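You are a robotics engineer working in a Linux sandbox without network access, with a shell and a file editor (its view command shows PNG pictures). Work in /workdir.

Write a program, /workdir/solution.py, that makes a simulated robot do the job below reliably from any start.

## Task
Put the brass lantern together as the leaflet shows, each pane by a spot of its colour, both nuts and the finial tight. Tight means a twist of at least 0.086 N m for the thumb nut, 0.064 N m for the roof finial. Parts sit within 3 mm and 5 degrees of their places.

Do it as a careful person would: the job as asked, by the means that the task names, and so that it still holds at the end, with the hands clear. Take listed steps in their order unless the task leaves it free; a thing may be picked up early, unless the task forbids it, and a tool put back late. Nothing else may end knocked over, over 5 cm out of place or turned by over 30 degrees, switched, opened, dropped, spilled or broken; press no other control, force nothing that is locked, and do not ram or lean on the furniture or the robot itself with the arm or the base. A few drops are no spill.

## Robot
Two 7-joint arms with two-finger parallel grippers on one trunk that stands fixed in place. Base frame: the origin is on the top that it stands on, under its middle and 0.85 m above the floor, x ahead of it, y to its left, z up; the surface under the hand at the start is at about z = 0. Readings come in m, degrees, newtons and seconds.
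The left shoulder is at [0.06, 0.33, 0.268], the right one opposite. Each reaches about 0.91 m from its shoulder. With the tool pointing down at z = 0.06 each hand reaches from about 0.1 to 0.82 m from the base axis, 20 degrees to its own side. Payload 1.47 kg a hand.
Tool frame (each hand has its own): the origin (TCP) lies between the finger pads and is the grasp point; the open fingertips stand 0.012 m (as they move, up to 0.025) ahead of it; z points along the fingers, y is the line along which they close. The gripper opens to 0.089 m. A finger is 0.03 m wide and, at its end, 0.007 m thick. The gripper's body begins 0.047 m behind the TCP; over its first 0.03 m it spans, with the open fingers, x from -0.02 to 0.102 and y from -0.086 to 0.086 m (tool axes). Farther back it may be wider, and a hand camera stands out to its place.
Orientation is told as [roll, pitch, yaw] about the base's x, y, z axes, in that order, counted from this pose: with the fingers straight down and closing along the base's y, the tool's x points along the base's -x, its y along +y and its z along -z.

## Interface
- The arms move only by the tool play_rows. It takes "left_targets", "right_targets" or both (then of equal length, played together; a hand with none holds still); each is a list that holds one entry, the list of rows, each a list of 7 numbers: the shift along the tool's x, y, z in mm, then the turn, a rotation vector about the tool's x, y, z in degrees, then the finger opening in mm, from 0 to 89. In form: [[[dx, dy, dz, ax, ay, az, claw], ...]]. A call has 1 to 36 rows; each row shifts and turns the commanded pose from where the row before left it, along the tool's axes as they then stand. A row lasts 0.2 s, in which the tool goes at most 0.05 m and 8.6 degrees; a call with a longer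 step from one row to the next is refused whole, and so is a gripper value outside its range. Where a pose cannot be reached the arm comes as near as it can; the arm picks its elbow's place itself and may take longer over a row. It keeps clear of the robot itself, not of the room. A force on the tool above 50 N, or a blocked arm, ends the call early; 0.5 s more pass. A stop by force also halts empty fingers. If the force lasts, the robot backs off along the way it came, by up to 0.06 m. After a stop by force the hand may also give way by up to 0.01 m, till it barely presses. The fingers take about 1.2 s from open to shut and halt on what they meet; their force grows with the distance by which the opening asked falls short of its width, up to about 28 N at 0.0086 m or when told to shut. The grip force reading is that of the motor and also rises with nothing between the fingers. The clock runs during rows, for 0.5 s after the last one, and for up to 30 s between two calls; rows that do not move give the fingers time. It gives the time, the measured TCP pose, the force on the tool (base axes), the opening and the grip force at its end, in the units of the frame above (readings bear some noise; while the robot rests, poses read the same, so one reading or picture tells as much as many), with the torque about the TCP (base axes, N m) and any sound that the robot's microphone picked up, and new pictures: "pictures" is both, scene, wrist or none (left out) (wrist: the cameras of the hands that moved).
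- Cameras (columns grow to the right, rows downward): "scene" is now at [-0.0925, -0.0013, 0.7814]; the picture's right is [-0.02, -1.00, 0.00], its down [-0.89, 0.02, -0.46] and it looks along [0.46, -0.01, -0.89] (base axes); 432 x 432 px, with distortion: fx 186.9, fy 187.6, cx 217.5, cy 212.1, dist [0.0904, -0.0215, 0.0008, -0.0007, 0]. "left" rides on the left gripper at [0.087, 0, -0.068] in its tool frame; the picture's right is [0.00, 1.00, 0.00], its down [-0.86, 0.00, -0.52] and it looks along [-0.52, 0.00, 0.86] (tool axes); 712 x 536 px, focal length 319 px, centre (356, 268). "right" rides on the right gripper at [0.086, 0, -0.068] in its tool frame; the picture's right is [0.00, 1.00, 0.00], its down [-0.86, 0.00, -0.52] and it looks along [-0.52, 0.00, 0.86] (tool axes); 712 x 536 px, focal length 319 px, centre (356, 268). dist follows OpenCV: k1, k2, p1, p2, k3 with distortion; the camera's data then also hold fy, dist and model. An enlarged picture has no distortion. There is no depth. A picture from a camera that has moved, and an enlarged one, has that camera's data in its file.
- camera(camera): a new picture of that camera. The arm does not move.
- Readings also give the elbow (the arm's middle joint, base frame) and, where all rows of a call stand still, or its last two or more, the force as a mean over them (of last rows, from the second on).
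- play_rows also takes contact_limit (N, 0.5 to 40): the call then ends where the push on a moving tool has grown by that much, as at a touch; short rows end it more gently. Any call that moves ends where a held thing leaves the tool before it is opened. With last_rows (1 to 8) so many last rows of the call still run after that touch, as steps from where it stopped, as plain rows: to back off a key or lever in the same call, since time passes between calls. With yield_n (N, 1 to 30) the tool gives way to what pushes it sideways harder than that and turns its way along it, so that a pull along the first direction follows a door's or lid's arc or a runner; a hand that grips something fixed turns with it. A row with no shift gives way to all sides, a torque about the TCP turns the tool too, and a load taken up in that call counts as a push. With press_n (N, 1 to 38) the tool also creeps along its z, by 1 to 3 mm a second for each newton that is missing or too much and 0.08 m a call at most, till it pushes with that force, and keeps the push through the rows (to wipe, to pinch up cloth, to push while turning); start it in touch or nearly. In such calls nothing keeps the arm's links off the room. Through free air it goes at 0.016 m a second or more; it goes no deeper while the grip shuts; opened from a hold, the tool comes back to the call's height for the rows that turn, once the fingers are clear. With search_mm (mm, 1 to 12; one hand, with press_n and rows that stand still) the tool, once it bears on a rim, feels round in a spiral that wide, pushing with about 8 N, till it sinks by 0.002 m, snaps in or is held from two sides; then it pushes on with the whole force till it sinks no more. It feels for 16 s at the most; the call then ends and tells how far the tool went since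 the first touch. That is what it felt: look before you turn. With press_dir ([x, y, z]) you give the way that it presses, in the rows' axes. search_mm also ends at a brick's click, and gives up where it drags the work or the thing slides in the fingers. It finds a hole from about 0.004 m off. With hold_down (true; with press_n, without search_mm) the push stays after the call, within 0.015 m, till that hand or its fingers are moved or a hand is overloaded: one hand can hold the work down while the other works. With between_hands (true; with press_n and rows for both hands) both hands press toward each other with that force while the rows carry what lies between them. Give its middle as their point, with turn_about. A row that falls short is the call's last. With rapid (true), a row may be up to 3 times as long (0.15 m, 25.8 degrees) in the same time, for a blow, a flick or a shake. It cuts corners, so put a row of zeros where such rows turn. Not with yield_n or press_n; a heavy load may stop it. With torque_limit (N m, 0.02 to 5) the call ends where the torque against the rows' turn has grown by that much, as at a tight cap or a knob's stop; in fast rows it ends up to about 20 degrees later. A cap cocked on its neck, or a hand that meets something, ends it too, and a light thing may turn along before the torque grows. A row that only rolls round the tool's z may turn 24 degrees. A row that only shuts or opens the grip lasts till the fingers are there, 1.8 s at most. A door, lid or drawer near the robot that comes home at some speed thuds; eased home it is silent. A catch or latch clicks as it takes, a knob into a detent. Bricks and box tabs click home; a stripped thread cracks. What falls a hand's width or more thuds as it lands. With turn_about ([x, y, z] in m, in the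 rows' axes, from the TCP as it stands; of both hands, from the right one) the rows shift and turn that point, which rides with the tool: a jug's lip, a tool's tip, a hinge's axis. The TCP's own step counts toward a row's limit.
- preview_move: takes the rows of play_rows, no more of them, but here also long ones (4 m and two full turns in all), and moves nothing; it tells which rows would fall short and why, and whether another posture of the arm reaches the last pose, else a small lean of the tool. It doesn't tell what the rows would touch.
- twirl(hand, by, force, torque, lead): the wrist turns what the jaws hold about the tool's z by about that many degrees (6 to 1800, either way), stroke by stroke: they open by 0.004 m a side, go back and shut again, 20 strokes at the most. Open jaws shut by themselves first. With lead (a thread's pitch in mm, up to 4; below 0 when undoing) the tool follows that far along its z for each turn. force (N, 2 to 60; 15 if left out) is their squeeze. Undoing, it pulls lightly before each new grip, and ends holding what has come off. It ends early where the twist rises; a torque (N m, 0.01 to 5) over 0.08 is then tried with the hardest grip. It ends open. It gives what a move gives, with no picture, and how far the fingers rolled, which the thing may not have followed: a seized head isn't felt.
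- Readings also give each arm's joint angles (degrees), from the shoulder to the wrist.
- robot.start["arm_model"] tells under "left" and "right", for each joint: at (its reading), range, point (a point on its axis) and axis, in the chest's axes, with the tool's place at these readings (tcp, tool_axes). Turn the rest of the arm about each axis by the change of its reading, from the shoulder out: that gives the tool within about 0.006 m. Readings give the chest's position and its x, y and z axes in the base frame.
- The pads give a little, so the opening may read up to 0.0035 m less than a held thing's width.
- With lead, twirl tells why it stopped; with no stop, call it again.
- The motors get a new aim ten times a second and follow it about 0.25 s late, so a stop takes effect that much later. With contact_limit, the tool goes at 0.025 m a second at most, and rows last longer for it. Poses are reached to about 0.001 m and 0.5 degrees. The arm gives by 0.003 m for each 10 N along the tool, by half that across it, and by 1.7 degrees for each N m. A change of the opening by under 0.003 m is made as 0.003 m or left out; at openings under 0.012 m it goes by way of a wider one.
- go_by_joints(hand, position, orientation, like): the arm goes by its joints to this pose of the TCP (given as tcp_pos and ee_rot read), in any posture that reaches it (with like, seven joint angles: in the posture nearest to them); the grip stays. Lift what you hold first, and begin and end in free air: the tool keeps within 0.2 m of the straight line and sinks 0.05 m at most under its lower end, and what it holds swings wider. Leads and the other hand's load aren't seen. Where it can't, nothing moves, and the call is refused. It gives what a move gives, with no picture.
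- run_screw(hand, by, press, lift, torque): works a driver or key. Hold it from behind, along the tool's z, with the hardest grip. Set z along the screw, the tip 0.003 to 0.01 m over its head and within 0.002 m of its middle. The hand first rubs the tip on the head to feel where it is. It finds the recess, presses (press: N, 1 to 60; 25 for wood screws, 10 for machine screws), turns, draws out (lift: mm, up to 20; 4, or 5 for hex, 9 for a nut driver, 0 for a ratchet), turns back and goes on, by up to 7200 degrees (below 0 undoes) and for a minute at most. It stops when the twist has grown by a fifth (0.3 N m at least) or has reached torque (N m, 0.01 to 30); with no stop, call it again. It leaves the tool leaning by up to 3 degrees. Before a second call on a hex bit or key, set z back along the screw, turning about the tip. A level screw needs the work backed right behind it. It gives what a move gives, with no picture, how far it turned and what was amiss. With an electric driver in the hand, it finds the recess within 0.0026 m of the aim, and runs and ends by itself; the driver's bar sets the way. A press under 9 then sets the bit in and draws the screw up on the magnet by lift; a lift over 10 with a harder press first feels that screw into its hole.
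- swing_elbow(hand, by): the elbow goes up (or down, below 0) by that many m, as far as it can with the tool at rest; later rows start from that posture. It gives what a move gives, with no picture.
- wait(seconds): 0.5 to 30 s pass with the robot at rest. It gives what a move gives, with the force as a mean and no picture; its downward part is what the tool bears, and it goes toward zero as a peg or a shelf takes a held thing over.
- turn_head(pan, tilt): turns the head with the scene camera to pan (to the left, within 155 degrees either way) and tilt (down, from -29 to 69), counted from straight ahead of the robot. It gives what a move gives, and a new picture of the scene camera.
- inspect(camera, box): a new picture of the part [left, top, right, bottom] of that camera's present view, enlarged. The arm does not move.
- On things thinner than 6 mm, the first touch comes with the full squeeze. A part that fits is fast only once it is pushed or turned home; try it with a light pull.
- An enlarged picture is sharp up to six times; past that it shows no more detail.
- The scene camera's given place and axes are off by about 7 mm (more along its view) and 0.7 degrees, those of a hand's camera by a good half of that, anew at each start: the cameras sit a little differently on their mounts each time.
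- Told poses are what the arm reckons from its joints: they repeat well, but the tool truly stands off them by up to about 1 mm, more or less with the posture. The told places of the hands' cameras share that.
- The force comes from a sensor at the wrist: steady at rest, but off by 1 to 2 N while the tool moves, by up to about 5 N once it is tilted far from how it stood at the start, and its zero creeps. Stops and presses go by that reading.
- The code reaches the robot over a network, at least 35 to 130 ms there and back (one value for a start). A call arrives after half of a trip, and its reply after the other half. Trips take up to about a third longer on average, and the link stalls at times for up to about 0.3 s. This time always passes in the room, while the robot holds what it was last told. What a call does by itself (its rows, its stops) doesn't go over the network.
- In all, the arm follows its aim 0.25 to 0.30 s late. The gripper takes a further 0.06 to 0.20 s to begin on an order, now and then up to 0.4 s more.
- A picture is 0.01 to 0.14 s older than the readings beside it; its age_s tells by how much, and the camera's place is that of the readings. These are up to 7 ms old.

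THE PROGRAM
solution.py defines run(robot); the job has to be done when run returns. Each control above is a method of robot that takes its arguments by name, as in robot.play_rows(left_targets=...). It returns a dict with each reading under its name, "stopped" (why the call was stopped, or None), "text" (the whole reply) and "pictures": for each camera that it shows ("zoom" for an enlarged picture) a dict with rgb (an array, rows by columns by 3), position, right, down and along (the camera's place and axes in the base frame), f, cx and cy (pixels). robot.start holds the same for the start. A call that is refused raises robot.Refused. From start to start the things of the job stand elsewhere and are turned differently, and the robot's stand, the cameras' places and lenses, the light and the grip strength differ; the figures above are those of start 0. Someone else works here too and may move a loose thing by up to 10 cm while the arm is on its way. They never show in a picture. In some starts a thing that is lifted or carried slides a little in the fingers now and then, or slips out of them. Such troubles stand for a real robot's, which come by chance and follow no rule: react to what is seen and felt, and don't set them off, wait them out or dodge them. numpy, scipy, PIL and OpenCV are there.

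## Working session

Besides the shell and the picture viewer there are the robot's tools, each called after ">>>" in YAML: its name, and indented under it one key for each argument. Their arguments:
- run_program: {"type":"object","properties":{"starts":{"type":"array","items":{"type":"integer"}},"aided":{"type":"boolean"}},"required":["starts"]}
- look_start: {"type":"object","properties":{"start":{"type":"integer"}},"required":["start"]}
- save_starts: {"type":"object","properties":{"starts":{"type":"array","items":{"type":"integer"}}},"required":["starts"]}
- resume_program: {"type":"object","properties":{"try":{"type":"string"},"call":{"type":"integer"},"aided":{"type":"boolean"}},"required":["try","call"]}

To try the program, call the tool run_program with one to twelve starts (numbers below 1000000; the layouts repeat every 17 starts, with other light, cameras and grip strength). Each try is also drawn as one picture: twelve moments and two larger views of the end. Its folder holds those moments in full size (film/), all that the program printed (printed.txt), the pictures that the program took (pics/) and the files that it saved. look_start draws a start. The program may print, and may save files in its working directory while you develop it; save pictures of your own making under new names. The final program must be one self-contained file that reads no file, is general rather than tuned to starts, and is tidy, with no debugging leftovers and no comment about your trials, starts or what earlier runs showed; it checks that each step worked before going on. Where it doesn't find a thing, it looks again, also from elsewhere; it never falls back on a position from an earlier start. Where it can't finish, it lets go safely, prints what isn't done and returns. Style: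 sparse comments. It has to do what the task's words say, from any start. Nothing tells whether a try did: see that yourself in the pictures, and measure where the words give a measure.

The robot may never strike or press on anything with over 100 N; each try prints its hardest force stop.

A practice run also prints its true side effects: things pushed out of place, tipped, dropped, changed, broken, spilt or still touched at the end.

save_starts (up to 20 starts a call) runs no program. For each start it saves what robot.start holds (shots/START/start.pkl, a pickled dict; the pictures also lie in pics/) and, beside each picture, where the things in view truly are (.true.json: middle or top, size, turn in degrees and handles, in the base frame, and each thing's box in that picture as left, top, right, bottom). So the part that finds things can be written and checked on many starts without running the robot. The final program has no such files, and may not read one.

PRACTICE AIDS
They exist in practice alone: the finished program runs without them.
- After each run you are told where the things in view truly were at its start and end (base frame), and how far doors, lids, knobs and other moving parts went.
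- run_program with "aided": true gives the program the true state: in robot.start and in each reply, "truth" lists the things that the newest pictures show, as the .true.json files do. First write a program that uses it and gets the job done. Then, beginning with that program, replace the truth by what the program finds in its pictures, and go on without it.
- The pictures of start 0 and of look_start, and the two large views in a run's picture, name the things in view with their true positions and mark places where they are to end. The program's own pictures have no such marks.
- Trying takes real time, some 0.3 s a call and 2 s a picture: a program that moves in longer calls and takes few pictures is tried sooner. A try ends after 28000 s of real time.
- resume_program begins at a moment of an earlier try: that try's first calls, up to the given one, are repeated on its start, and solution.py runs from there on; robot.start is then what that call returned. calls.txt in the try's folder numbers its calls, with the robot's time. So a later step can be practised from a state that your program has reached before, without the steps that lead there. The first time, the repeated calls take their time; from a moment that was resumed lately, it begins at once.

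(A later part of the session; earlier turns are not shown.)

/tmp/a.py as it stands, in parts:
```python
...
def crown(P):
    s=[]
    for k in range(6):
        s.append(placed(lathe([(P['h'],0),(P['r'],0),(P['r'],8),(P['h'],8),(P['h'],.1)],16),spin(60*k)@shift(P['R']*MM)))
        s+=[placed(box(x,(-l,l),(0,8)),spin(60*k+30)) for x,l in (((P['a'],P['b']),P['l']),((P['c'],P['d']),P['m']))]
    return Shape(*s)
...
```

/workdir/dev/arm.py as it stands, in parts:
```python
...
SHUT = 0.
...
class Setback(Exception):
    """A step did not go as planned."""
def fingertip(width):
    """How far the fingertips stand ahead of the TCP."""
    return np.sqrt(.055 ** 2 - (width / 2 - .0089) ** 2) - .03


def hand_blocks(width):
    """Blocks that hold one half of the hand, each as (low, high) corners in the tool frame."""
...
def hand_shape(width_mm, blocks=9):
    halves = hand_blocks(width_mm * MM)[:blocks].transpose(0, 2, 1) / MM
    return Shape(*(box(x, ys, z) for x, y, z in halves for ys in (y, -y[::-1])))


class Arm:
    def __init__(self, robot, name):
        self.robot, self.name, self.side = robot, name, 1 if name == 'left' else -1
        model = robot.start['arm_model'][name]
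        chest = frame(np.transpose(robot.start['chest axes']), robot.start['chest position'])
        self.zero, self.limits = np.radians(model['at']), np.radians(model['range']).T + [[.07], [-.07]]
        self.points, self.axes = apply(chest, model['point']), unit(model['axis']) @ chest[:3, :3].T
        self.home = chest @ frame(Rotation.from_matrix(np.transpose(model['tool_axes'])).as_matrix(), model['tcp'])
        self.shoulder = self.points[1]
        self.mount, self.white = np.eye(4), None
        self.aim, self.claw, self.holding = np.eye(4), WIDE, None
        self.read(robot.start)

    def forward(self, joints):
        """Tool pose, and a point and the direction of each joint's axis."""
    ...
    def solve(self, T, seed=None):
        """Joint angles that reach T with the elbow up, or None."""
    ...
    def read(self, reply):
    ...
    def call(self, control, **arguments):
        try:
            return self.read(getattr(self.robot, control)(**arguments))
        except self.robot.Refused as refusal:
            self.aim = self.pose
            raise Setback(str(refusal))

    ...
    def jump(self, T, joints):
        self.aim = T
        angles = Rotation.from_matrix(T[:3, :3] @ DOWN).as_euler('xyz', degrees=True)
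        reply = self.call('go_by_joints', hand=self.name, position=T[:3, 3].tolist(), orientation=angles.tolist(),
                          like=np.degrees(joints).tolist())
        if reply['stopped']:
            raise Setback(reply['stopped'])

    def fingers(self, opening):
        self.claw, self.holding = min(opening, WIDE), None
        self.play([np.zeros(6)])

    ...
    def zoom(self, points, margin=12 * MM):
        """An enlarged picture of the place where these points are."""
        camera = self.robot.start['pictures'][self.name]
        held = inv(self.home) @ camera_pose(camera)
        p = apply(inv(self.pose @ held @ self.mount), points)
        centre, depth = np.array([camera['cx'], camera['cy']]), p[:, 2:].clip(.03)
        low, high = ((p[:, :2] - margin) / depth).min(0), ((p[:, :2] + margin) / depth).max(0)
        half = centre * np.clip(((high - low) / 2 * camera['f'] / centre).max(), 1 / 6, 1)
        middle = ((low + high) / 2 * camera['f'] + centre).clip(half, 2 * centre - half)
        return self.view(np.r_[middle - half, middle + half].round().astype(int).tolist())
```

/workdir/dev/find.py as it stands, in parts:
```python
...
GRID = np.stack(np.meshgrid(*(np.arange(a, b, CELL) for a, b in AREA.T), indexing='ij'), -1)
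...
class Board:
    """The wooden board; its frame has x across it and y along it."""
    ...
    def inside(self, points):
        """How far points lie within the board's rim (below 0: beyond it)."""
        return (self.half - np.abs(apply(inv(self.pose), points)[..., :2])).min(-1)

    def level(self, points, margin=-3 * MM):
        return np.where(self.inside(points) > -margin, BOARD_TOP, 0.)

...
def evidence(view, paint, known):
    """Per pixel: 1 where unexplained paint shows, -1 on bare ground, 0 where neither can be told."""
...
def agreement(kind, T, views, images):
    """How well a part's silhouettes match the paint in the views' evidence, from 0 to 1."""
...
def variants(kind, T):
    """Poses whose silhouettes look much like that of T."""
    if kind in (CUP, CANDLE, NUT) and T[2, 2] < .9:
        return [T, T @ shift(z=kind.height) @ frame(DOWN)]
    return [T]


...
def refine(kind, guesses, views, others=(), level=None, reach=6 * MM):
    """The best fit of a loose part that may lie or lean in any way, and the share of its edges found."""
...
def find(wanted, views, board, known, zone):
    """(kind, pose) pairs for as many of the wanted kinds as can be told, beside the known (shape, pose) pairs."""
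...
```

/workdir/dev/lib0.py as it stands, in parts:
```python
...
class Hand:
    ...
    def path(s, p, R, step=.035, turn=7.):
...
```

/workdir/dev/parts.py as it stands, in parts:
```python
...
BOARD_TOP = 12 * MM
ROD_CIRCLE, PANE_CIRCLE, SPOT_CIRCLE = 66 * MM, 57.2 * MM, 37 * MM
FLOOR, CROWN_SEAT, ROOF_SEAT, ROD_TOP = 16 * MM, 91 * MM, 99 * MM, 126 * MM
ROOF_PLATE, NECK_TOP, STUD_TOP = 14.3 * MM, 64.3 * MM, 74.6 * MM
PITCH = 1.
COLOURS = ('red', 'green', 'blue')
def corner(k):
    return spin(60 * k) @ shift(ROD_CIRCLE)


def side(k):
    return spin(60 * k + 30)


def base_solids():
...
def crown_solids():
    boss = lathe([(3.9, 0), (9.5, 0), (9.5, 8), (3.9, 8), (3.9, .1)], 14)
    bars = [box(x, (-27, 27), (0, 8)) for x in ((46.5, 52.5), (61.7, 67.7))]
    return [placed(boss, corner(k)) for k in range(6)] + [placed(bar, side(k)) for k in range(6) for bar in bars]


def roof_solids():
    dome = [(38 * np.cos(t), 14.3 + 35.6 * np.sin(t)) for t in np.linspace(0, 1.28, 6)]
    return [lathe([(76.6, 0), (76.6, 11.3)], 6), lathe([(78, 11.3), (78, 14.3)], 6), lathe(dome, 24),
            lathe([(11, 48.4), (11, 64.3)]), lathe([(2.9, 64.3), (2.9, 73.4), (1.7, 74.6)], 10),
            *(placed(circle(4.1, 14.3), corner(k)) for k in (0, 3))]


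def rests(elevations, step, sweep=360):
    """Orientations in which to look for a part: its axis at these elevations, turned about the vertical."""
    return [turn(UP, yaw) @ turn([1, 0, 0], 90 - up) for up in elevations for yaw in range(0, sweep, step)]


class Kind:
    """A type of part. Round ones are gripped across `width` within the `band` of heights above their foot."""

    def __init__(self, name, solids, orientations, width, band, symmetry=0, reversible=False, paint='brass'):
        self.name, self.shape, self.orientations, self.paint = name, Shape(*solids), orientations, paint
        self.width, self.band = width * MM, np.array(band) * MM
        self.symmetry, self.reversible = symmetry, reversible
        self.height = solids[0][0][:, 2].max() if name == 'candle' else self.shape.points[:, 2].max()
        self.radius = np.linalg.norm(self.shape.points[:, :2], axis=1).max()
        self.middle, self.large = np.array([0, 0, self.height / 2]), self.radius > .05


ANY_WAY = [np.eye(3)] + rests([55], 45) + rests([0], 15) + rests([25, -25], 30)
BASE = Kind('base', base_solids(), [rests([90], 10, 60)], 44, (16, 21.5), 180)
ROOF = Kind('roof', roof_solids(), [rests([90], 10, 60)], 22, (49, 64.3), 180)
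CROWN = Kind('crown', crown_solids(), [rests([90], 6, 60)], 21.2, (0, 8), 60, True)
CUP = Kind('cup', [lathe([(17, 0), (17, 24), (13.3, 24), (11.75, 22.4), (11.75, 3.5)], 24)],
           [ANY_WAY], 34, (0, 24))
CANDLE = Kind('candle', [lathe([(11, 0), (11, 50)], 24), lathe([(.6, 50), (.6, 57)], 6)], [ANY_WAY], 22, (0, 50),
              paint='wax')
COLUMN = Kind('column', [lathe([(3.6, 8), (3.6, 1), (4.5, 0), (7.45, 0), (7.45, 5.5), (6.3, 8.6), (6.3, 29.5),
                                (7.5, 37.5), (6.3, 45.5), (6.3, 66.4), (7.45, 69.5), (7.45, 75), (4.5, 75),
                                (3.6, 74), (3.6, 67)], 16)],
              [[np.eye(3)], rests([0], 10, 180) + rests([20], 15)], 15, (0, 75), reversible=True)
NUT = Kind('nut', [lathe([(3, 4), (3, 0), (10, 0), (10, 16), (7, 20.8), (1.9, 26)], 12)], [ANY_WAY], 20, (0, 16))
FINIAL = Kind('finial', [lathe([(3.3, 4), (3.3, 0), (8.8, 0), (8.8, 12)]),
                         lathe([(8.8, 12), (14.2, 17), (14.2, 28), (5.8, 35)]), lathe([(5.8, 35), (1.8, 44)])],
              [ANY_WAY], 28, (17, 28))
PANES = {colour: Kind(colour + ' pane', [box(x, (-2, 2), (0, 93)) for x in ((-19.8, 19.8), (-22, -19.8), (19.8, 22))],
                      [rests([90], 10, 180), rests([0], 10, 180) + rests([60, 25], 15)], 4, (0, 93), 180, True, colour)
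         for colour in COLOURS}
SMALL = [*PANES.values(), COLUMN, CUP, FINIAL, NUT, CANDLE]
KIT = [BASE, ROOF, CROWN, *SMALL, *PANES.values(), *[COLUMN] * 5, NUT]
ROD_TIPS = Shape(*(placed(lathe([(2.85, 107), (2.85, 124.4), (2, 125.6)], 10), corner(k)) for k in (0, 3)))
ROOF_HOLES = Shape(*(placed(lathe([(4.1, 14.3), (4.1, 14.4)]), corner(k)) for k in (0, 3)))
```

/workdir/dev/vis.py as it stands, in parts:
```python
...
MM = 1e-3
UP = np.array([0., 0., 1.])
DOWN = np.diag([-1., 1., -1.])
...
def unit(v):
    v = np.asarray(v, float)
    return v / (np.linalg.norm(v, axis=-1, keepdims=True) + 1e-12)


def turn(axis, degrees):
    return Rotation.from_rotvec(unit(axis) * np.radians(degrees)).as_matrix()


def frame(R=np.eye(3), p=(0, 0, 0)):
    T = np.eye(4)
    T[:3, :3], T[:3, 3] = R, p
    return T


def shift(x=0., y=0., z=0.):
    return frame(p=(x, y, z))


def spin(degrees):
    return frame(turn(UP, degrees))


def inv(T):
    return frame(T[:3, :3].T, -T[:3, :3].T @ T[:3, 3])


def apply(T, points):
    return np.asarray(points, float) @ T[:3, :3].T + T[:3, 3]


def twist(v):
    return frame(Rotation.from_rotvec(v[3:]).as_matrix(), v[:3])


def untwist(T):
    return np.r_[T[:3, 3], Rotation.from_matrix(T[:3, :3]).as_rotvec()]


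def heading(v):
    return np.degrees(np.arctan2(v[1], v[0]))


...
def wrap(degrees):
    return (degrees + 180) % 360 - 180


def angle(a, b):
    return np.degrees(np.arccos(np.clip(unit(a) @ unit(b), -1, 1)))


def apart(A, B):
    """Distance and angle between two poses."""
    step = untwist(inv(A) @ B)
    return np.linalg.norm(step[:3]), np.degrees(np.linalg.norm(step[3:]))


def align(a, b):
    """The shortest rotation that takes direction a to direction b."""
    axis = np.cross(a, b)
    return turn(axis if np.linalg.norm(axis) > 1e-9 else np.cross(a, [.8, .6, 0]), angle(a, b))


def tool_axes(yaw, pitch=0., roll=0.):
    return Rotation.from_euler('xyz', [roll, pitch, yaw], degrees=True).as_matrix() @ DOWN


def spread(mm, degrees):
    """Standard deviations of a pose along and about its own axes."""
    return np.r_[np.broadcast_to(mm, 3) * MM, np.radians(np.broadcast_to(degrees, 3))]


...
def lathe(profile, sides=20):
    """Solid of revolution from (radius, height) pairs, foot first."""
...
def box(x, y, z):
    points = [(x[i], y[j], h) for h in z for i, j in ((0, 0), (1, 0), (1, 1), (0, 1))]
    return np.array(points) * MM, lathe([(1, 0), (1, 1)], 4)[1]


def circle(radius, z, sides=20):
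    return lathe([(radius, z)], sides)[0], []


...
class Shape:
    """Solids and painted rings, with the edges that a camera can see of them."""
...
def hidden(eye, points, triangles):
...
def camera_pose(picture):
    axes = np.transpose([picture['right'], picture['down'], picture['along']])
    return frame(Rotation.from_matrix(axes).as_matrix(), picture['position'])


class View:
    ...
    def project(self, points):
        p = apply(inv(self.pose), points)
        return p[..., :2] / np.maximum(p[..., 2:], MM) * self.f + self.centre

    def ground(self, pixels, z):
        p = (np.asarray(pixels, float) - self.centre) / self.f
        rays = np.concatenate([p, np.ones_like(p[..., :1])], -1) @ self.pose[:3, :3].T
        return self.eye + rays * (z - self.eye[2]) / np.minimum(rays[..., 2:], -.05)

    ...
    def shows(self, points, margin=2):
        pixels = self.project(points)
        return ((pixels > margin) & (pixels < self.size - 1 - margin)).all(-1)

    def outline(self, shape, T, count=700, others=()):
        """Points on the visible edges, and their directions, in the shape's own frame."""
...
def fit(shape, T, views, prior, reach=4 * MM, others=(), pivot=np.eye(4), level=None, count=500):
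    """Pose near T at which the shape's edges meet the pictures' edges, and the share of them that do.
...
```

```bash
cd /workdir/dev && python - <<'E'
s=open('arm.py').read()
s=s.replace("""        camera = self.robot.start['pictures'][self.name]
        held = inv(self.home) @ camera_pose(camera)
        p = apply(inv(self.pose @ held @ self.mount), points)
""","""        camera = self.robot.start['pictures'][self.name]
        p = apply(inv(self.pose @ self.camera @ self.mount), points)
""")
s=s.replace("""        self.read(robot.start)
""","""        self.read(robot.start)
        self.camera = inv(self.pose) @ camera_pose(robot.start['pictures'][name])
""")
open('arm.py','w').write(s)
s=open('parts.py').read()
a=s.index("class Kind:"); b=s.index("SMALL = ")
s=s[:a]+'''class Kind:
    """A type of part, with its sizes in mm.

    It is gripped across `width` within the `band` of heights above its foot; from above, the fingertips come down to
    the height `tip`. It rights itself from a tilt of `lean` degrees and looks the same every `symmetry` degrees.
    """

    def __init__(self, name, solids, orientations, width, band, tip, lean=0, symmetry=0, reversible=False,
                 paint='brass'):
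        self.name, self.shape, self.orientations, self.paint = name, Shape(*solids), orientations, paint
        self.width, self.band, self.tip, self.lean = width * MM, np.array(band) * MM, tip * MM, lean
        self.symmetry, self.reversible = symmetry, reversible
        self.height = self.shape.points[:, 2].max()
        self.radius = np.linalg.norm(self.shape.points[:, :2], axis=1).max()
        self.middle, self.large = np.array([0, 0, self.height / 2]), self.radius > .05


ANY_WAY = [[np.eye(3)] + rests([55], 45) + rests([0], 15) + rests([25, -25], 30)]
LEVEL = [rests([90], 6, 60)]
BASE = Kind('base', base_solids(), LEVEL, 44, (16, 21.5), 16.6, symmetry=180)
ROOF = Kind('roof', roof_solids(), LEVEL, 22, (49, 64.3), 51, symmetry=180)
CROWN = Kind('crown', crown_solids(), LEVEL, 21.2, (0, 8), -2, symmetry=60, reversible=True)
CUP = Kind('cup', [lathe([(17, 0), (17, 24), (13.3, 24), (11.75, 22.4), (11.75, 3.5)], 24)], ANY_WAY,
           34, (0, 24), 11, lean=15)
CANDLE = Kind('candle', [lathe([(11, 0), (11, 50)], 24), lathe([(.6, 50), (.6, 57)], 6)], ANY_WAY,
              22, (0, 50), 28, lean=3, paint='wax')
COLUMN = Kind('column', [lathe([(3.6, 8), (3.6, 1), (4.5, 0), (7.45, 0), (7.45, 5.5), (6.3, 8.6), (6.3, 29.5),
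                                (7.5, 37.5), (6.3, 45.5), (6.3, 66.4), (7.45, 69.5), (7.45, 75), (4.5, 75),
                                (3.6, 74), (3.6, 67)], 16)],
              [[np.eye(3)], rests([0], 10, 180) + rests([20], 15)], 15, (33, 75), 50, reversible=True)
NUT = Kind('nut', [lathe([(3, 4), (3, 0), (10, 0), (10, 16), (7, 20.8), (1.9, 26)], 12)], ANY_WAY,
           20, (0, 16), 5, lean=18)
FINIAL = Kind('finial', [lathe([(3.3, 4), (3.3, 0), (8.8, 0), (8.8, 12)]),
                         lathe([(8.8, 12), (14.2, 17), (14.2, 28), (5.8, 35)]), lathe([(5.8, 35), (1.8, 44)])],
              ANY_WAY, 28, (17, 28), 12, lean=3)
PANES = {colour: Kind(colour + ' pane', [box(x, (-2, 2), (0, 93)) for x in ((-19.8, 19.8), (-22, -19.8), (19.8, 22))],
                      [rests([90], 10, 180), rests([0], 10, 180) + rests([60, 25], 15)],
                      4, (0, 93), 83, symmetry=180, reversible=True, paint=colour) for colour in COLOURS}
'''+s[b:]
open('parts.py','w').write(s)
E
cat > plan.py <<'E'
from arm import *

# ---------------------------------------------------------------- planning

STANDOFF = .045
RELEASE = 7 * MM
FAR_LIMIT = .125


class Grasp:
    """A tool pose in a part's frame; `slope` is the angle by which a grasp from the side leans to the part's top."""

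    def __init__(self, pose, width, cost=0., slope=None, slack=7 * MM):
        self.pose, self.width, self.cost, self.slope, self.opening = pose, width, cost, slope, width + 2 * slack


@functools.cache
def top_grasps(kind):
    above = shift(z=kind.tip + fingertip(kind.width - 2 * MM)) @ frame(DOWN)
    if kind is CROWN:
        places = [side(k) @ shift(PANE_CIRCLE) @ spin(a) for k in range(6) for a in (90, -90)]
    else:
        places = [spin(a) for a in range(0, 360, 180 if kind in PANES.values() else 10)]
    return [Grasp(P @ above, kind.width, cost, slack=slack * MM) for P in places for slack, cost in ((7, 0), (3.5, 2))]


@functools.cache
def side_grasps(kind):
    """Grasps across a round part that lies with its x axis up."""
    grasps, radius = [], kind.width / 2
    line = np.outer(np.arange(kind.band[0], kind.band[1], MM), UP)
    for slope, gap in itertools.product((-30, -15, 0, 15, 20, 30, 35), (1.5 * MM, 4 * MM)):
        R = turn([0, 1, 0], -90 - slope)
        across = gap - radius + .016 * np.sin(np.radians(abs(slope)))
        tilt = np.radians(lean_for(kind, slope))
        best = []
        for along in np.arange(0, kind.height + .02, MM):
            tip = frame(R, (across, 0, along))
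            x, _, z = apply(inv(tip), line).T
            touched = line[(np.abs(x) < .015) & (z < -1.5 * MM), 2]
            heel = apply(tip, [-.016, 0, 0]) + [min(radius, .009), 0, 0]
            if len(touched) > 5 and (slope < 15 or heel @ [np.sin(tilt), 0, np.cos(tilt)] > 2.5 * MM):
                best.append((abs(touched.mean() - kind.band.mean()) / .01 + 8 / len(touched), along, tip))
        if best:
            cost, _, tip = min(best)
            for roll, flip, (slack, extra) in itertools.product((0, -12, 12, -24, 24), (0, 180), ((6, 0), (3.5, 2))):
                grasps.append(Grasp(spin(roll) @ tip @ shift(z=-fingertip(kind.width)) @ spin(flip), kind.width,
                                    cost + extra + abs(roll) / 10, None if flip else slope, slack * MM))
    return grasps


def lean_for(kind, slope):
    """Tilt at which a part held from the side is set down, so that the hand stays clear of the ground."""
    return np.clip(35 - slope, 0, kind.lean)


def clearance(T, width, points):
    """Least gap between the points and the hand on its way along its z axis to T."""
    p = apply(inv(T), points)
    p = p[(np.abs(p[:, :2]) < .19).all(1) & (p[:, 2] < .1)]
    p[:, 1] = np.abs(p[:, 1])
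    low, high = hand_blocks(width).transpose(1, 0, 2)
    low[:, 2], high[0, 2] = -1, high[0, 2] - 4 * MM
    p, low, high = (a.astype(np.float32).T for a in (p, low, high))
    return np.maximum(low[..., None] - p[:, None], p[:, None] - high[..., None]).max(0).min(initial=1)


def resting_pose(arm):
    return frame(tool_axes(45 * arm.side), arm.shoulder + [.28, .27 * arm.side, .09])


class Planner:
    """Finds an arm, a grasp and a goal for one part, clear of the obstacle points."""

    def __init__(self, arms, board, obstacles):
        self.arms, self.board, self.obstacles = arms, board, obstacles
        self.tree = cKDTree(obstacles)
        self.trunk = np.vstack([np.linspace(arm.shoulder * [1, 1, 0], arm.shoulder, 8) for arm in arms]
                               + [np.linspace([-.04, 0, 0], [-.08, 0, .8], 20)])
        self.idle = {arm: np.vstack([self.trunk, other.links(other.solve(resting_pose(other)))[1]])
                     for arm, other in (arms, arms[::-1])}
        self.known = {}

    def beyond(self, points):
        """How far points reach over the board's far edge, behind which the counter is crowded."""
        return apply(inv(self.board.pose), points)[:, 0].max() - self.board.half[0]

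    def hand_cost(self, T, width, opening, own=np.zeros((0, 3))):
        key = (T[:3] + 1e-6).round(4).tobytes(), opening
        if key not in self.known:
            corners = np.vstack([apply(T, hand_shape(round(w / MM)).points) for w in (width, opening)])
            cost, over = np.inf, self.beyond(corners)
            if (corners[:, 2] - self.board.level(corners, 0)).min() > .5 * MM and over < FAR_LIMIT:
                near = self.obstacles[self.tree.query_ball_point(apply(T, [.02, 0, -.06]), .17)]
                gap = min(clearance(T, opening, np.vstack([near, own])), clearance(T, opening, self.trunk) - .07)
                if gap > 1.5 * MM:
                    cost = 4 * max(1 - gap / .015, 0) ** 2 + max(over - .02, 0) / .025
            self.known[key] = cost
        return self.known[key]

    def arm_cost(self, arm, T):
        key = (T[:3] + 1e-6).round(4).tobytes(), arm
        if key not in self.known:
            self.known[key] = np.inf
            joints = arm.solve(T)
            raised = None if joints is None else arm.solve(shift(z=.3 - T[2, 3]) @ T @ shift(z=-STANDOFF), joints)
            if raised is not None and abs(raised[6] - joints[6]) < 1:
                links = np.vstack([arm.links(q)[0] for q in (joints, raised)])
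                gap = min(links[:, 2].min() - BOARD_TOP - .05, self.tree.query(links[3:])[0].min() - .05,
                          FAR_LIMIT - .05 - self.beyond(links), cKDTree(self.idle[arm]).query(links)[0].min() - .115)
                if gap > 0:
                    reach = np.linalg.norm((T[:3, 3] - arm.shoulder)[:2])
                    self.known[key] = (3 * max(1 - gap / .03, 0) + ((reach - .38) / .2) ** 2 + abs(joints[4]) / 2
                                       + 3 * max(abs(joints[6]) - 2.5, 0))
        return self.known[key]

    def best(self, kind, pose, grasps, goals, shunned, busy):
        """The cheapest (arm, grasp, goal), where goals(grasp) gives (cost, pose of the part) pairs; or None."""
        own = apply(pose, kind.shape.cloud[kind.shape.cloud[:, 2] > kind.tip + .01]) if kind is BASE else np.zeros((0, 3))
        picks = []
        for grasp in grasps:
            T = pose @ grasp.pose
            cost = grasp.cost + self.hand_cost(T, grasp.width, grasp.opening, own)
            if cost < np.inf:
                picks += [(cost + self.arm_cost(arm, T) + .5 * (arm is not busy)
                           + sum(5 for a, P in shunned if a is arm and apart(P, T)[1] < 12), arm, grasp)
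                          for arm in self.arms]
        least, choice = np.inf, None
        for cost, arm, grasp in sorted(picks, key=lambda p: p[0]):
            if cost + 1 >= least:
                break
            for extra, goal in goals(grasp):
                T = goal @ grasp.pose
                total = cost + extra
                if total < least:
                    total += self.hand_cost(T, grasp.width, grasp.width + RELEASE)
                if total < least:
                    total += self.arm_cost(arm, T) + .1 * abs(wrap(heading(T[:3, 0]) - heading((pose @ grasp.pose)[:3, 0]))) / 90
                if total < least:
                    least, choice = total, (arm, grasp, goal)
        return choice

    def spots(self, near, room, count=14):
        """Free places on the board as (cost, point), the roomy and near ones first."""
        x, y = (np.arange(.03 - half, half - .029, .01) for half in self.board.half)
        points = apply(self.board.pose, [(a, b, BOARD_TOP) for a in x for b in y])
        free = cKDTree(self.obstacles[self.obstacles[:, 2] > BOARD_TOP + MM, :2]).query(points[:, :2])[0]
        cost = np.linalg.norm(points - near, axis=1) / .3 + 3 * np.maximum(1 - (free - room) / .04, 0)
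        cost += np.where(free > room, 0, np.inf) + np.maximum(.05 - self.board.inside(points), 0) / .02
        found = []
        while len(found) < count and cost.min() < np.inf:
            found.append((cost.min(), points[cost.argmin()]))
            cost[np.linalg.norm(points - found[-1][1], axis=1) < .03] = np.inf
        return found
E
cat > job.py <<'E'
from plan import *

# ---------------------------------------------------------------- the job

OVERVIEW = [136, 0, 576, 331]
TOUCH = 4.


class Part:
    def __init__(self, kind):
        self.kind, self.pose, self.seat = kind, None, None

    @property
    def cloud(self):
        return apply(self.pose, self.kind.shape.cloud)


def canonical(kind, T):
    """The same placement, with a reversible part's top up and a round part's x axis as high as can be."""
    if kind.reversible and T[2, 2] < 0:
        T = T @ shift(z=kind.height) @ frame(DOWN)
    return T if kind.symmetry else T @ spin(heading(T[2]))


class Job:
    def __init__(self, robot):
        self.arms = [Arm(robot, 'left'), Arm(robot, 'right')]
        self.parts = [Part(kind) for kind in KIT]
        self.base = self.parts[0]
        self.base.seat = np.eye(4)
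        self.board, self.busy, self.colours = None, None, None
        self.fixtures, self.shunned = np.zeros((0, 3)), []

    # ---- what is known

    def solids(self, *but):
        return [(p.kind.shape, p.pose) for p in self.parts if p.pose is not None and p not in but]

    def obstacles(self, *but):
        return np.vstack([self.fixtures, *(apply(T, shape.cloud) for shape, T in self.solids(*but))])

    def seated(self, *kinds):
        return [p for p in self.parts if p.seat is not None and (p.kind in kinds or not kinds)]

    def move_lantern(self, part, pose):
        for p in self.seated():
            p.pose = pose @ inv(part.seat) @ p.seat

    # ---- moving about

    def travel(self, arm, T, load=np.zeros((0, 3))):
        """Take the hand, and the load points that ride with it, over everything to T."""
        if self.busy not in (arm, None):
            self.rest(self.busy)
        self.busy = arm
        body = np.vstack([hand_shape(round(arm.width / MM)).points, load])
        ceiling = self.obstacles()[:, 2].max(initial=.13)

        def raised(P, height):
            return shift(z=max(height - apply(P, body)[:, 2].min(), 0)) @ P

        def drawn_in(P):
            return shift(min(self.board.pose[0, 3] + self.board.half[0] - P[0, 3], 0)) @ P if self.board else P

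        joints = arm.solve(T)
        for margin in (.025, .05, .08, .12):
            start, end = raised(arm.aim, ceiling + margin), raised(T, ceiling + margin)
            first = arm.solve(drawn_in(start), arm.joints)
            last = None if joints is None else arm.solve(drawn_in(end), joints)
            if last is None:
                raise Setback('out of reach')
            way = np.linspace(arm.joints if first is None else first, last, 12)
            if min(apply(arm.forward(q)[0], body)[:, 2].min() for q in way) > ceiling + .018:
                break
        arm.line(start)
        arm.line(drawn_in(start))
        arm.jump(drawn_in(end), last)
        arm.line(end)
        arm.line(raised(T, ceiling + .02), .01)
        if not arm.line(T, .005, TOUCH):
            raise Setback('something is in the way')

    def rest(self, arm):
        self.busy = None
        self.travel(arm, resting_pose(arm))
        self.busy = None

    # ---- looking

    def overview(self, places):
        views = []
        for arm in self.arms:
            for x, y, yaw in places:
                self.travel(arm, frame(tool_axes(yaw * arm.side, 20), (x, y * arm.side, .335)))
                views.append(arm.view(OVERVIEW))
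                views[-1].arm = arm
        return views

    def calibrate(self, arm):
        """Work out how the hand's camera sits, from views of the base all round."""
        base, views = self.base, []
        for yaw, height in ((20, .27), (110, .21), (200, .27), (290, .21)):
            R = tool_axes(arm.side * (yaw - 30))
            self.travel(arm, frame(R, np.r_[base.pose[:2, 3], height] - .03 * R[:, 0]))
            views.append(arm.zoom(base.cloud, 2 * MM))
        for reach in (10 * MM, 2 * MM):
            fits = [fit(BASE.shape, base.pose, [view], spread(6, 2), reach, self.solids(base)) for view in views]
            seen = [inv(view.pose) @ T for view, (T, _) in zip(views, fits)]

            def misfit(x):
                mount, pose = twist(x[:6]), base.pose @ twist(x[6:])
                points = apply(pose, BASE.shape.cloud)
                return np.concatenate([x[:6] / spread(4, .5), [(self.board.level(points) - points[:, 2]).max() / (.2 * MM)],
                                       *(untwist(inv(pose) @ view.told @ mount @ T) / spread(.5, .15)
                                         for view, T in zip(views, seen))])
            result = least_squares(misfit, np.zeros(12), x_scale=MM)
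            arm.mount, base.pose = twist(result.x[:6]), base.pose @ twist(result.x[6:])
            for view in views:
                view.pose = view.told @ arm.mount
        log('calib', arm.name, result.x[:6] / spread(1, 1), base.pose[:3, 3], [round(s, 2) for _, s in fits], np.abs(result.fun).max())
        if np.abs(result.fun).max() > 6 or min(share for _, share in fits) < .35:
            raise Setback('the base did not stay in place')

    def search(self, views):
        """Check the loose parts against these views and look for those that are not where they were."""
        for part in self.parts:
            if part.pose is not None and part.seat is None:
                others = self.solids(part)
                T, share = refine(part.kind, [part.pose], views, others, self.board.level)
                match = agreement(part.kind, T, views, [evidence(view, part.kind.paint, others) for view in views])
                if share * match < .2 or apart(T, part.pose)[0] > 8 * MM:
                    part.pose = None
        lost = [part for part in self.parts if part.pose is None]
        zone = self.board.inside(np.dstack([GRID, GRID[..., 0]])) > -.15
        for kind, T in find([part.kind for part in lost], views, self.board, self.solids(), zone):
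            next(p for p in lost if p.kind is kind and p.pose is None).pose = canonical(kind, T)
        log('search', [(p.kind.name, None if p.pose is None else (apply(p.pose, p.kind.middle).round(3).tolist(), round(angle(p.pose[:3, 2], UP)))) for p in lost])

    def survey(self):
        self.search(self.overview([(.36, .32, 0), (.36, .07, 0)]))

    def get_ready(self):
        for arm in self.arms:
            self.rest(arm)
        views = self.overview([(.36, .32, 0), (.36, .07, 0)])
        self.board = Board(views)
        zone = self.board.inside(np.dstack([GRID, GRID[..., 0]])) > -.05
        self.base.pose = find([BASE], [views[1], views[3]], self.board, [], zone)[0][1]
        for arm in self.arms[::-1]:
            self.calibrate(arm)
        for view in views:
            view.pose = view.told @ view.arm.mount
        self.board = Board(views)
        self.search(views)
        self.colours = self.spot_colours(views)
        self.fixtures = self.find_fixtures()
        log('board', self.board.pose[:2, 3], self.board.half, self.colours)

    def spot_colours(self, views):
        """The colour of the spot by each side of the base; facing sides share one."""
        votes = np.zeros((3, 3))
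        for k, view in itertools.product(range(6), views):
            points = apply(self.base.pose @ side(k) @ shift(SPOT_CIRCLE), circle(4, 16)[0])
            x, y = view.project(points[view.shows(points)]).round().astype(int).T
            votes[k % 3] += [view.masks[colour][y, x].sum() for colour in COLOURS]
        order = max(itertools.permutations(range(3)), key=lambda order: votes[range(3), order].sum())
        return [COLOURS[i] for i in order] * 2

    def find_fixtures(self):
        """Points of the board's rim, of the racks under the panes and of the rails under the crown."""
        corners = self.board.half * [[1, 1], [1, -1], [-1, -1], [-1, 1], [1, 1]]
        rim = np.vstack([np.linspace(a, b, 150) for a, b in zip(corners, corners[1:])])
        points = [apply(self.board.pose, np.c_[rim, np.full(len(rim), BOARD_TOP - 2 * MM)])]
        for part in self.parts:
            if part.pose is not None and part.kind in PANES.values():
                points.append(apply(part.pose, RACK.cloud))
            if part.pose is not None and part.kind is CROWN:
                points.append(apply(frame(self.board.pose[:3, :3], part.pose[:3, 3]), RAILS.cloud))
        return np.vstack(points)

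    def sight(self, arm, part, views=()):
        """Measure a loose part anew from where the hand is; returns the view."""
        view, others = arm.zoom(part.cloud), self.solids(part)
        T, share = refine(part.kind, variants(part.kind, part.pose), [view, *views], others, self.board.level)
        match = agreement(part.kind, T, [view], [evidence(view, part.kind.paint, others)])
        log('sight', part.kind.name, apply(T, part.kind.middle), 'd', apply(T, part.kind.middle) - apply(part.pose, part.kind.middle), 'tilt', angle(T[:3, 2], UP), share, match, show=(view, part.kind.shape, T))
        if share * match < .2:
            raise Lost(f'the {part.kind.name} is not where it was')
        part.pose = T
        return view

    def sight_lantern(self, arm, held=None):
        """Measure the lantern anew by its uppermost large part."""
        anchor = [p for kind in (BASE, CROWN, ROOF) for p in self.seated(kind)][-1]
        view = arm.zoom(anchor.cloud, 2 * MM)
        T, share = fit(anchor.kind.shape, anchor.pose, [view], spread((4, 4, 1), (.2, .2, 2)), 5 * MM,
                       self.solids(anchor))
        log('lantern', anchor.kind.name, T[:3, 3], 'd', untwist(inv(anchor.pose) @ T) / spread(1, 1), share, show=(view, anchor.kind.shape, T))
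        if share < .3:
            raise Lost('the lantern is not where it was')
        self.move_lantern(anchor, T)
        return view

    def sight_hold(self, arm, part, held):
        """Measure how a part sits in the hand."""
        part.pose = arm.pose @ held
        view = arm.zoom(part.cloud, 4 * MM)
        prior = spread((2, .7, 2), (3, 3, 2) if part.kind.large else (.7, 3, .5))
        T, share = fit(part.kind.shape, part.pose, [view], prior, 4 * MM, pivot=inv(held) @ shift(z=.015))
        log('hold', part.kind.name, untwist(inv(arm.pose) @ T @ inv(held)) / spread(1, 1), share, arm.width, arm.force, show=(view, part.kind.shape, T))
        part.pose = T
        return inv(arm.pose) @ T

    # ---- handling

    def pick(self, arm, part, grasp, views=()):
        if self.busy not in (arm, None):
            self.rest(self.busy)
        arm.fingers(grasp.opening)
        planned = part.pose @ grasp.pose
        self.travel(arm, planned @ shift(z=-STANDOFF))
        self.sight(arm, part, views)
        if not part.kind.symmetry:
            part.pose = part.pose @ spin(heading((inv(part.pose) @ planned)[:3, 1]) - heading(grasp.pose[:3, 1]))
        T = part.pose @ grasp.pose
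        if apart(T, planned)[1] > 15:
            raise Setback(f'the {part.kind.name} lies otherwise than it seemed')
        arm.line(T @ shift(z=5 * MM - STANDOFF), .01)
        if not arm.line(T, .004, TOUCH) and apart(arm.pose, T)[0] > 3 * MM:
            raise Setback(f'the hand met something above the {part.kind.name}')
        arm.fingers(SHUT)
        log('grip', part.kind.name, arm.width, untwist(inv(T) @ arm.pose) / spread(1, 1), arm.force)
        if not max(grasp.width - 5 * MM, .4 * MM) < arm.width < grasp.width + 2 * MM:
            raise Lost(f'the fingers missed the {part.kind.name}')
        arm.holding, part.pose = grasp.width, None
        arm.line(shift(z=.02) @ arm.aim, .008)
        return inv(grasp.pose)

    def carry(self, arm, part, held, goal):
        part.pose = None
        self.travel(arm, goal @ inv(held), apply(held, part.kind.shape.points))

    def let_go(self, arm, grasp):
        arm.fingers(grasp.width + RELEASE)
        arm.line(arm.aim @ shift(z=-STANDOFF), .01)

    def lower(self, arm, T, entry):
        """Come down onto T from `entry` above it; returns by how much the hand stopped short."""
        arm.line(shift(z=entry + 8 * MM) @ T, .01)
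        arm.line(shift(z=entry + 4 * MM) @ T, .003)
        log('above', untwist(inv(arm.aim) @ arm.pose) / spread(1, 1))
        free = arm.line(shift(z=-3 * MM) @ T, .003, TOUCH)
        log('lowered', free, untwist(inv(T) @ arm.pose) / spread(1, 1), arm.force)
        return arm.pose[2, 3] - T[2, 3]

    def set_down(self, arm, part, grasp, held, goal):
        self.carry(arm, part, held, shift(z=.03) @ goal)
        held = self.sight_hold(arm, part, held)
        self.lower(arm, goal @ inv(held), 4 * MM)
        self.let_go(arm, grasp)
        R = align(goal[:3, 2], UP) @ goal[:3, :3] if goal[2, 2] > .8 else goal[:3, :3]
        part.pose = canonical(part.kind, self.board.rest(part.kind, R, apply(goal, part.kind.middle * [1, 1, goal[2, 2] < .8])[:2]))

    def insert(self, arm, part, grasp, held, seat, entry):
        self.carry(arm, part, held, shift(z=entry + .015) @ self.base.pose @ seat)
        held = self.sight_hold(arm, part, held)
        if part.kind is not ROOF:
            self.sight_lantern(arm)
        short = self.lower(arm, self.base.pose @ seat @ inv(held), entry)
        if part.kind in (NUT, FINIAL):
            for _ in range(6):
                reply = arm.call('twirl', hand=arm.name, by=1440, force=15, torque=.12, lead=PITCH)
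                log('twirl', arm.pose[:3, 3], (self.base.pose @ seat @ inv(held))[:3, 3], {k: v for k, v in reply.items() if not k.startswith(('left_', 'right_', 'chest', 'head', 'text', 'pict'))})
                arm.holding = None
                if reply['stopped']:
                    break
        self.let_go(arm, grasp)
        part.pose, part.seat = self.base.pose @ seat, seat
        view = arm.zoom(part.cloud)
        T, share = fit(part.kind.shape, part.pose, [view], spread(2, (1, 1, 1)), 4 * MM, self.solids(part))
        log('seated', part.kind.name, short, untwist(inv(part.pose) @ T) / spread(1, 1), share, show=(view, part.kind.shape, T))

    def seats(self, kind):
        """The free seats for a kind in the base's frame, each with the height above it at which it is entered."""
        if kind is COLUMN:
            seats = [(corner(k) @ shift(z=FLOOR), (ROD_TOP if k % 3 == 0 else SHORT_ROD_TOP) - FLOOR) for k in range(6)]
        elif kind is NUT:
            seats = [(corner(k) @ shift(z=ROOF_SEAT + ROOF_PLATE), ROD_TOP - ROOF_SEAT - ROOF_PLATE) for k in (0, 3)]
        elif kind in PANES.values():
            seats = [(side(k) @ shift(PANE_CIRCLE, 0, FLOOR) @ spin(90), ROOF_SEAT - FLOOR)
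                     for k in range(6) if self.colours[k] == kind.paint]
        else:
            z, top = {CUP: (FLOOR, FLOOR + 6 * MM), CANDLE: (FLOOR + 3.5 * MM, FLOOR + CUP.height),
                      CROWN: (CROWN_SEAT, ROD_TOP), ROOF: (ROOF_SEAT, ROD_TOP),
                      FINIAL: (ROOF_SEAT + NECK_TOP, ROOF_SEAT + STUD_TOP)}[kind]
            seats = [(shift(z=z), top - z)]
        return [(T, entry) for T, entry in seats if all(apart(T, p.seat)[0] > .01 for p in self.seated(kind))]

    def examine(self, part):
        """Two close views from above of a part that does not stand upright."""
        middle = apply(part.pose, part.kind.middle)
        planner = Planner(self.arms, self.board, self.obstacles())
        height = self.obstacles()[:, 2].max() + .05
        options = []
        for arm, yaw in itertools.product(self.arms, range(0, 360, 30)):
            for pitch, aside in ((0, 0.), (0, .05), (-15, .02)):
                R = tool_axes(yaw, pitch)
                T = frame(R, np.r_[middle[:2], height] + aside * unit(R[:, 0] * [1, 1, 0]))
                eye = (T @ arm.camera)[:3, 3]
                blocked = hidden(eye, part.cloud[::5], np.vstack([apply(P, s.triangles) for s, P in self.solids(part) if apart(P, part.pose)[0] < .2] + [np.zeros((0, 3, 3))])).mean()
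                options.append((planner.hand_cost(T, arm.width, arm.width) + planner.arm_cost(arm, T) + 10 * blocked + 10 * aside + (arm is not self.busy), arm, T, eye))
        views, eyes = [], []
        for _ in range(2):
            _, arm, T, eye = min(options, key=lambda o: o[0] + sum(max(35 - angle(o[3] - middle, e - middle), 0) / 5 for e in eyes))
            self.travel(arm, T)
            views.append(self.sight(arm, part, views))
            eyes.append(eye)
        part.pose = canonical(part.kind, part.pose)
        return views

    def advance(self, part):
        """Bring a part to its seat, or else into a better position for that."""
        kind = part.kind
        views = self.examine(part) if part.pose[2, 2] < .98 else []
        planner = Planner(self.arms, self.board, self.obstacles(part))

        def plan(grasps, goals):
            return planner.best(kind, part.pose, grasps, goals, self.shunned, self.busy)

        seats = [(T @ spin(a), entry) for T, entry in self.seats(kind) for a in range(0, 360, kind.symmetry or 10)]
        goals = [(0, self.base.pose @ T) for T, _ in seats]
        choice = plan(top_grasps(kind), lambda grasp: goals) if part.pose[2, 2] > .7 else None
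        if choice:
            arm, grasp, goal = choice
            log('plan seat', kind.name, arm.name, heading(-(part.pose @ grasp.pose)[:3, 0]), heading(-(goal @ grasp.pose)[:3, 0]))
            seat, entry = next(s for s, (_, T) in zip(seats, goals) if T is goal)
            return self.insert(arm, part, grasp, self.pick(arm, part, grasp, views), seat, entry)
        spots = planner.spots(part.pose[:3, 3], .035)

        def standing(grasp):
            R = turn(grasp.pose[:3, 1], -lean_for(kind, grasp.slope))
            return [(cost, shift(*(point - [0, 0, (kind.shape.points @ R[2]).min()])) @ spin(a) @ frame(R))
                    for cost, point in spots for a in range(0, 360, 20)]

        choice = plan([g for g in side_grasps(kind) if g.slope is not None and g.slope + kind.lean > 30], standing)
        if not choice:
            raise Setback(f'no way to take the {kind.name}')
        arm, grasp, goal = choice
        log('plan stand', kind.name, arm.name, grasp.slope, (part.pose @ grasp.pose)[:3, 2], goal[:3, 3], (goal @ grasp.pose)[:3, 2])
        self.set_down(arm, part, grasp, self.pick(arm, part, grasp, views), goal)

    def fit_one(self, kind):
        part = next(p for p in self.parts if p.kind is kind and p.seat is None)
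        for _ in range(3):
            self.advance(part)
            if part.seat is not None:
                break


class Lost(Setback):
    """Something is not where it was thought to be."""


STEPS = [CUP, CANDLE, *[COLUMN] * 6, CROWN, *PANES.values(), *PANES.values(), ROOF, NUT, NUT, FINIAL]
E
python - <<'E'
s=open('parts.py').read()
s=s.replace("FLOOR, CROWN_SEAT, ROOF_SEAT, ROD_TOP = 16 * MM, 91 * MM, 99 * MM, 126 * MM","FLOOR, CROWN_SEAT, ROOF_SEAT, SHORT_ROD_TOP, ROD_TOP = 16 * MM, 91 * MM, 99 * MM, 104 * MM, 126 * MM")
s+="RACK = Shape(box((-26, 26), (-8, 8), (0, 14)))\nRAILS = Shape(*(box((x - 5, x + 5), (-78, 78), (-8, 0)) for x in (-27, 27)))\n"
open('parts.py','w').write(s)
E
cat > dbg.py <<'E'
"""dev harness: logging, overlays, state saving for resume"""
import os; os.environ['OMP_NUM_THREADS']='1'
import sys,time,pickle,builtins,traceback
import numpy as np, cv2
cv2.setNumThreads(1)
np.set_printoptions(precision=4,suppress=True,linewidth=200)
ST=dict(n=0,calls=0,t=0)
def fmt(a):
    if isinstance(a,(float,np.floating)): return '%.4g'%a
    if isinstance(a,np.ndarray): return '['+' '.join('%.4f'%x if np.abs(a).max()<1 and len(a)<4 else '%.1f'%x for x in a.ravel())+']'
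    if isinstance(a,list): return '['+' '.join(fmt(x) for x in a)+']'
    return str(a)
def log(*a,show=None):
    tag=''
    if show:
        from vis import apply
        view,shape,T=show; im=(255*(view.rgb/255.)**.8).astype(np.uint8); p,_=view.outline(shape,T,500)
        for x,y in view.project(apply(T,p)): cv2.circle(im,(int(round(x)),int(round(y))),0 if len(p)>300 else 1,(0,255,255),-1)
        ST['n']+=1; tag='#%d'%ST['n']; cv2.imwrite('o%03d.jpg'%ST['n'],im[...,::-1],[1,88])
    print('%d/%.0f'%(ST['calls'],ST['t']),*map(fmt,a),tag,flush=True)
builtins.log=log
class Proxy:
    def __init__(s,r): s._r=r; s.start=r.start; s.Refused=r.Refused
    def __getattr__(s,n):
        f=getattr(s._r,n)
        def g(**k):
            ST['calls']+=1; r=f(**k); ST['t']=r.get('t',ST['t'])
            if r.get('stopped') and n!='twirl': log('  stop',n,r['stopped'][:150])
            for key in r:
                if 'sound' in key or 'heard' in key: log('  sound',r[key])
            return r
        return g
import job as J
KINDS=[J.BASE,J.ROOF,J.CROWN,*J.SMALL]
def save(job):
    d=dict(ST=dict(ST),start=job.arms[0].robot.start,job={k:v for k,v in job.__dict__.items() if k not in('arms','parts','base','busy','shunned')},busy=job.arms.index(job.busy) if job.busy else None,
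      parts=[{k:v for k,v in p.__dict__.items() if k!='kind'} for p in job.parts],arms=[{k:v for k,v in a.__dict__.items() if k!='robot'} for a in job.arms])
    pickle.dump(d,open('state%04d.pkl'%ST['calls'],'wb')); log('SAVED',time.process_time())
def load(robot,f):
    d=pickle.load(open(f,'rb')); ST.update(d['ST']); now=robot.start; robot.start=d['start']; job=J.Job(robot); job.__dict__.update(d['job'])
    for p,x in zip(job.parts,d['parts']): p.__dict__.update(x)
    for a,x in zip(job.arms,d['arms']): a.__dict__.update(x)
    job.busy=None if d['busy'] is None else job.arms[d['busy']]
    return job
E
cat > ../solution.py <<'E'
import sys; sys.path.insert(0,'/workdir/dev')
from dbg import *
def run(robot):
    job=J.Job(Proxy(robot))
    try:
        job.get_ready(); save(job)
        for k in J.STEPS:
            job.fit_one(k); save(job)
    except Exception: print(traceback.format_exc())
E
cd /workdir/dev; python -c "
from plan import *
for k in (NUT,FINIAL,CUP,CANDLE,COLUMN):
    print(k.name,[(g.slope,round(g.cost,1),(apply(g.pose,[0,0,fingertip(k.width)])/MM).round(1)[[0,2]].tolist()) for g in side_grasps(k)[::20]])"
```

```text
nut [(-30, np.float64(0.5), [-0.5, 18.0]), (-30, np.float64(0.8), [2.0, 20.0]), (-15, np.float64(0.5), [-4.4, 17.0]), (-15, np.float64(0.5), [-1.9, 17.0]), (0, np.float64(0.5), [-8.5, 16.0]), (0, np.float64(0.5), [-6.0, 16.0]), (15, np.float64(1.0), [-4.4, 16.0])]
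finial [(-30, np.float64(0.8), [-4.5, 23.0]), (-30, np.float64(0.8), [-2.0, 27.0]), (-15, np.float64(0.8), [-8.4, 14.0]), (-15, np.float64(0.8), [-5.9, 14.0]), (0, np.float64(0.8), [-12.5, 13.0]), (0, np.float64(0.8), [-10.0, 13.0]), (15, np.float64(0.8), [-8.4, 18.0]), (15, np.float64(0.8), [-5.9, 18.0]), (20, np.float64(0.8), [-7.0, 18.0]), (20, np.float64(0.8), [-4.5, 18.0]), (30, np.float64(0.8), [-4.5, 16.0]), (30, np.float64(0.8), [-2.0, 16.0]), (35, np.float64(0.8), [-3.3, 16.0]), (35, np.float64(0.8), [-0.8, 16.0])]
cup [(-30, np.float64(0.3), [-7.5, 22.0]), (-30, np.float64(0.3), [-5.0, 21.0]), (-15, np.float64(0.3), [-11.4, 19.0]), (-15, np.float64(0.3), [-8.9, 18.0]), (0, np.float64(0.3), [-15.5, 16.0]), (0, np.float64(0.3), [-13.0, 16.0]), (15, np.float64(0.7), [-11.4, 18.0]), (15, np.float64(0.5), [-8.9, 17.0]), (20, np.float64(0.6), [-10.0, 17.0]), (20, np.float64(0.5), [-7.5, 16.0]), (30, np.float64(0.8), [-7.5, 16.0]), (30, np.float64(1.1), [-5.0, 16.0]), (35, np.float64(1.0), [-6.3, 16.0]), (35, np.float64(1.4), [-3.8, 16.0])]
candle [(-30, np.float64(0.5), [-1.5, 34.0]), (-30, np.float64(0.7), [1.0, 35.0]), (-15, np.float64(0.3), [-5.4, 26.0]), (-15, np.float64(0.4), [-2.9, 31.0]), (0, np.float64(0.3), [-9.5, 25.0]), (0, np.float64(0.3), [-7.0, 25.0]), (15, np.float64(0.3), [-5.4, 24.0]), (15, np.float64(0.4), [-2.9, 19.0]), (20, np.float64(0.4), [-4.0, 19.0]), (20, np.float64(0.6), [-1.5, 17.0]), (30, np.float64(0.5), [-1.5, 16.0]), (30, np.float64(0.8), [1.0, 16.0]), (35, np.float64(0.7), [-0.3, 16.0]), (35, np.float64(0.9), [2.2, 16.0])]
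column [(-30, np.float64(0.8), [2.0, 65.0]), (-15, np.float64(0.5), [-1.9, 61.0]), (-15, np.float64(1.1), [0.6, 66.0]), (0, np.float64(0.3), [-6.0, 54.0]), (0, np.float64(0.3), [-3.5, 54.0]), (15, np.float64(0.5), [-1.9, 46.0]), (15, np.float64(1.1), [0.6, 42.0]), (20, np.float64(0.6), [-0.5, 44.0]), (20, np.float64(1.4), [2.0, 41.0]), (30, np.float64(0.8), [2.0, 42.0]), (35, np.float64(0.9), [3.2, 42.0])]
```

>>> run_program:
  starts: [0]

```text
start 0: the program ran to its end; ended at 0 s after 0 calls; force stops 0; side effects: none; picture: runs/010_start0/film.png
truly, at the start (base frame, m): lantern base middle [0.292, 0.015, 0.075], turned -90.0 degrees; candle cup middle [0.212, 0.14, 0.024], turned -90.0 degrees; short candle middle [0.362, 0.338, 0.037], turned 38.0 degrees; lantern column middle [0.207, 0.345, 0.05], turned -90.0 degrees; lantern column middle [0.207, 0.3, 0.05], turned -90.0 degrees; lantern column middle [0.207, 0.255, 0.05], turned -90.0 degrees; lantern column middle [0.257, 0.345, 0.05], turned -90.0 degrees; lantern column middle [0.257, 0.3, 0.05], turned -90.0 degrees; lantern column middle [0.257, 0.255, 0.05], turned -90.0 degrees; slotted crown middle [0.332, 0.19, 0.024], turned -90.0 degrees; red pane middle [0.198, -0.195, 0.059], turned -90.0 degrees; green pane middle [0.238, -0.12, 0.059], turned -90.0 degrees; blue pane middle [0.278, -0.195, 0.059], turned -90.0 degrees; red pane middle [0.278, -0.12, 0.059], turned -90.0 degrees; green pane middle [0.238, -0.195, 0.059], turned -90.0 degrees; blue pane middle [0.198, -0.12, 0.059], turned -90.0 degrees
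truly, at the end (base frame, m): lantern base middle [0.292, 0.015, 0.075], turned -90.0 degrees; candle cup middle [0.212, 0.14, 0.024], turned -90.0 degrees; short candle middle [0.362, 0.338, 0.037], turned 38.0 degrees; lantern column middle [0.207, 0.345, 0.05], turned -90.0 degrees; lantern column middle [0.207, 0.3, 0.05], turned -90.0 degrees; lantern column middle [0.207, 0.255, 0.05], turned -90.0 degrees; lantern column middle [0.257, 0.345, 0.05], turned -90.0 degrees; lantern column middle [0.257, 0.3, 0.05], turned -90.0 degrees; lantern column middle [0.257, 0.255, 0.05], turned -90.0 degrees; slotted crown middle [0.332, 0.19, 0.024], turned -90.0 degrees; red pane middle [0.198, -0.195, 0.059], turned -90.0 degrees; green pane middle [0.238, -0.12, 0.059], turned -90.0 degrees; blue pane middle [0.278, -0.195, 0.059], turned -90.0 degrees; red pane middle [0.278, -0.12, 0.059], turned -90.0 degrees; green pane middle [0.238, -0.195, 0.059], turned -90.0 degrees; blue pane middle [0.198, -0.12, 0.059], turned -90.0 degrees
Traceback (most recent call last):
  File "solution.py", line 6, in run
    job.get_ready(); save(job)
    ~~~~~~~~~~~~~^^
  File "/workdir/dev/job.py", line 144, in get_ready
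    self.rest(arm)
    ~~~~~~~~~^^^^^
  File "/workdir/dev/job.py", line 85, in rest
    self.travel(arm, resting_pose(arm))
    ~~~~~~~~~~~^^^^^^^^^^^^^^^^^^^^^^^^
  File "/workdir/dev/job.py", line 71, in travel
    raise Setback('out of reach')
arm.Setback: out of reach
```

```bash
cd /workdir/dev && sed -i 's/tool_axes(45 \* arm.side)/tool_axes(100 * arm.side)/' plan.py && python - <<'E'
import sys,pickle,time; sys.path.insert(0,'/workdir/dev')
from job import *
class R: start=pickle.load(open('/workdir/shots/0/start.pkl','rb'))
for n in ('left','right'):
    a=Arm(R,n); print(np.degrees(a.solve(resting_pose(a))).round())
    for y in (.32,.07): print(a.solve(frame(tool_axes(0, 20), (.36, y * a.side, .335))))
E
```

```text
[ -44.  -17.    0.  113.   -0.   84. -124.]
None
[ 0.59968701 -0.03942973 -0.00935796  1.76013935  0.19304034  1.71180566
 -2.55203306]
[ -44.  -17.    0.  113.    0.   84. -124.]
None
[ 0.60008169 -0.03910212 -0.00933868  1.75992872  0.1932613   1.71160956
 -2.55173042]
```

```bash
cd /workdir/dev && sed -i 's/(.36, .32, 0)/(.36, .32, 12)/g' job.py
```

```text
(no output)
```

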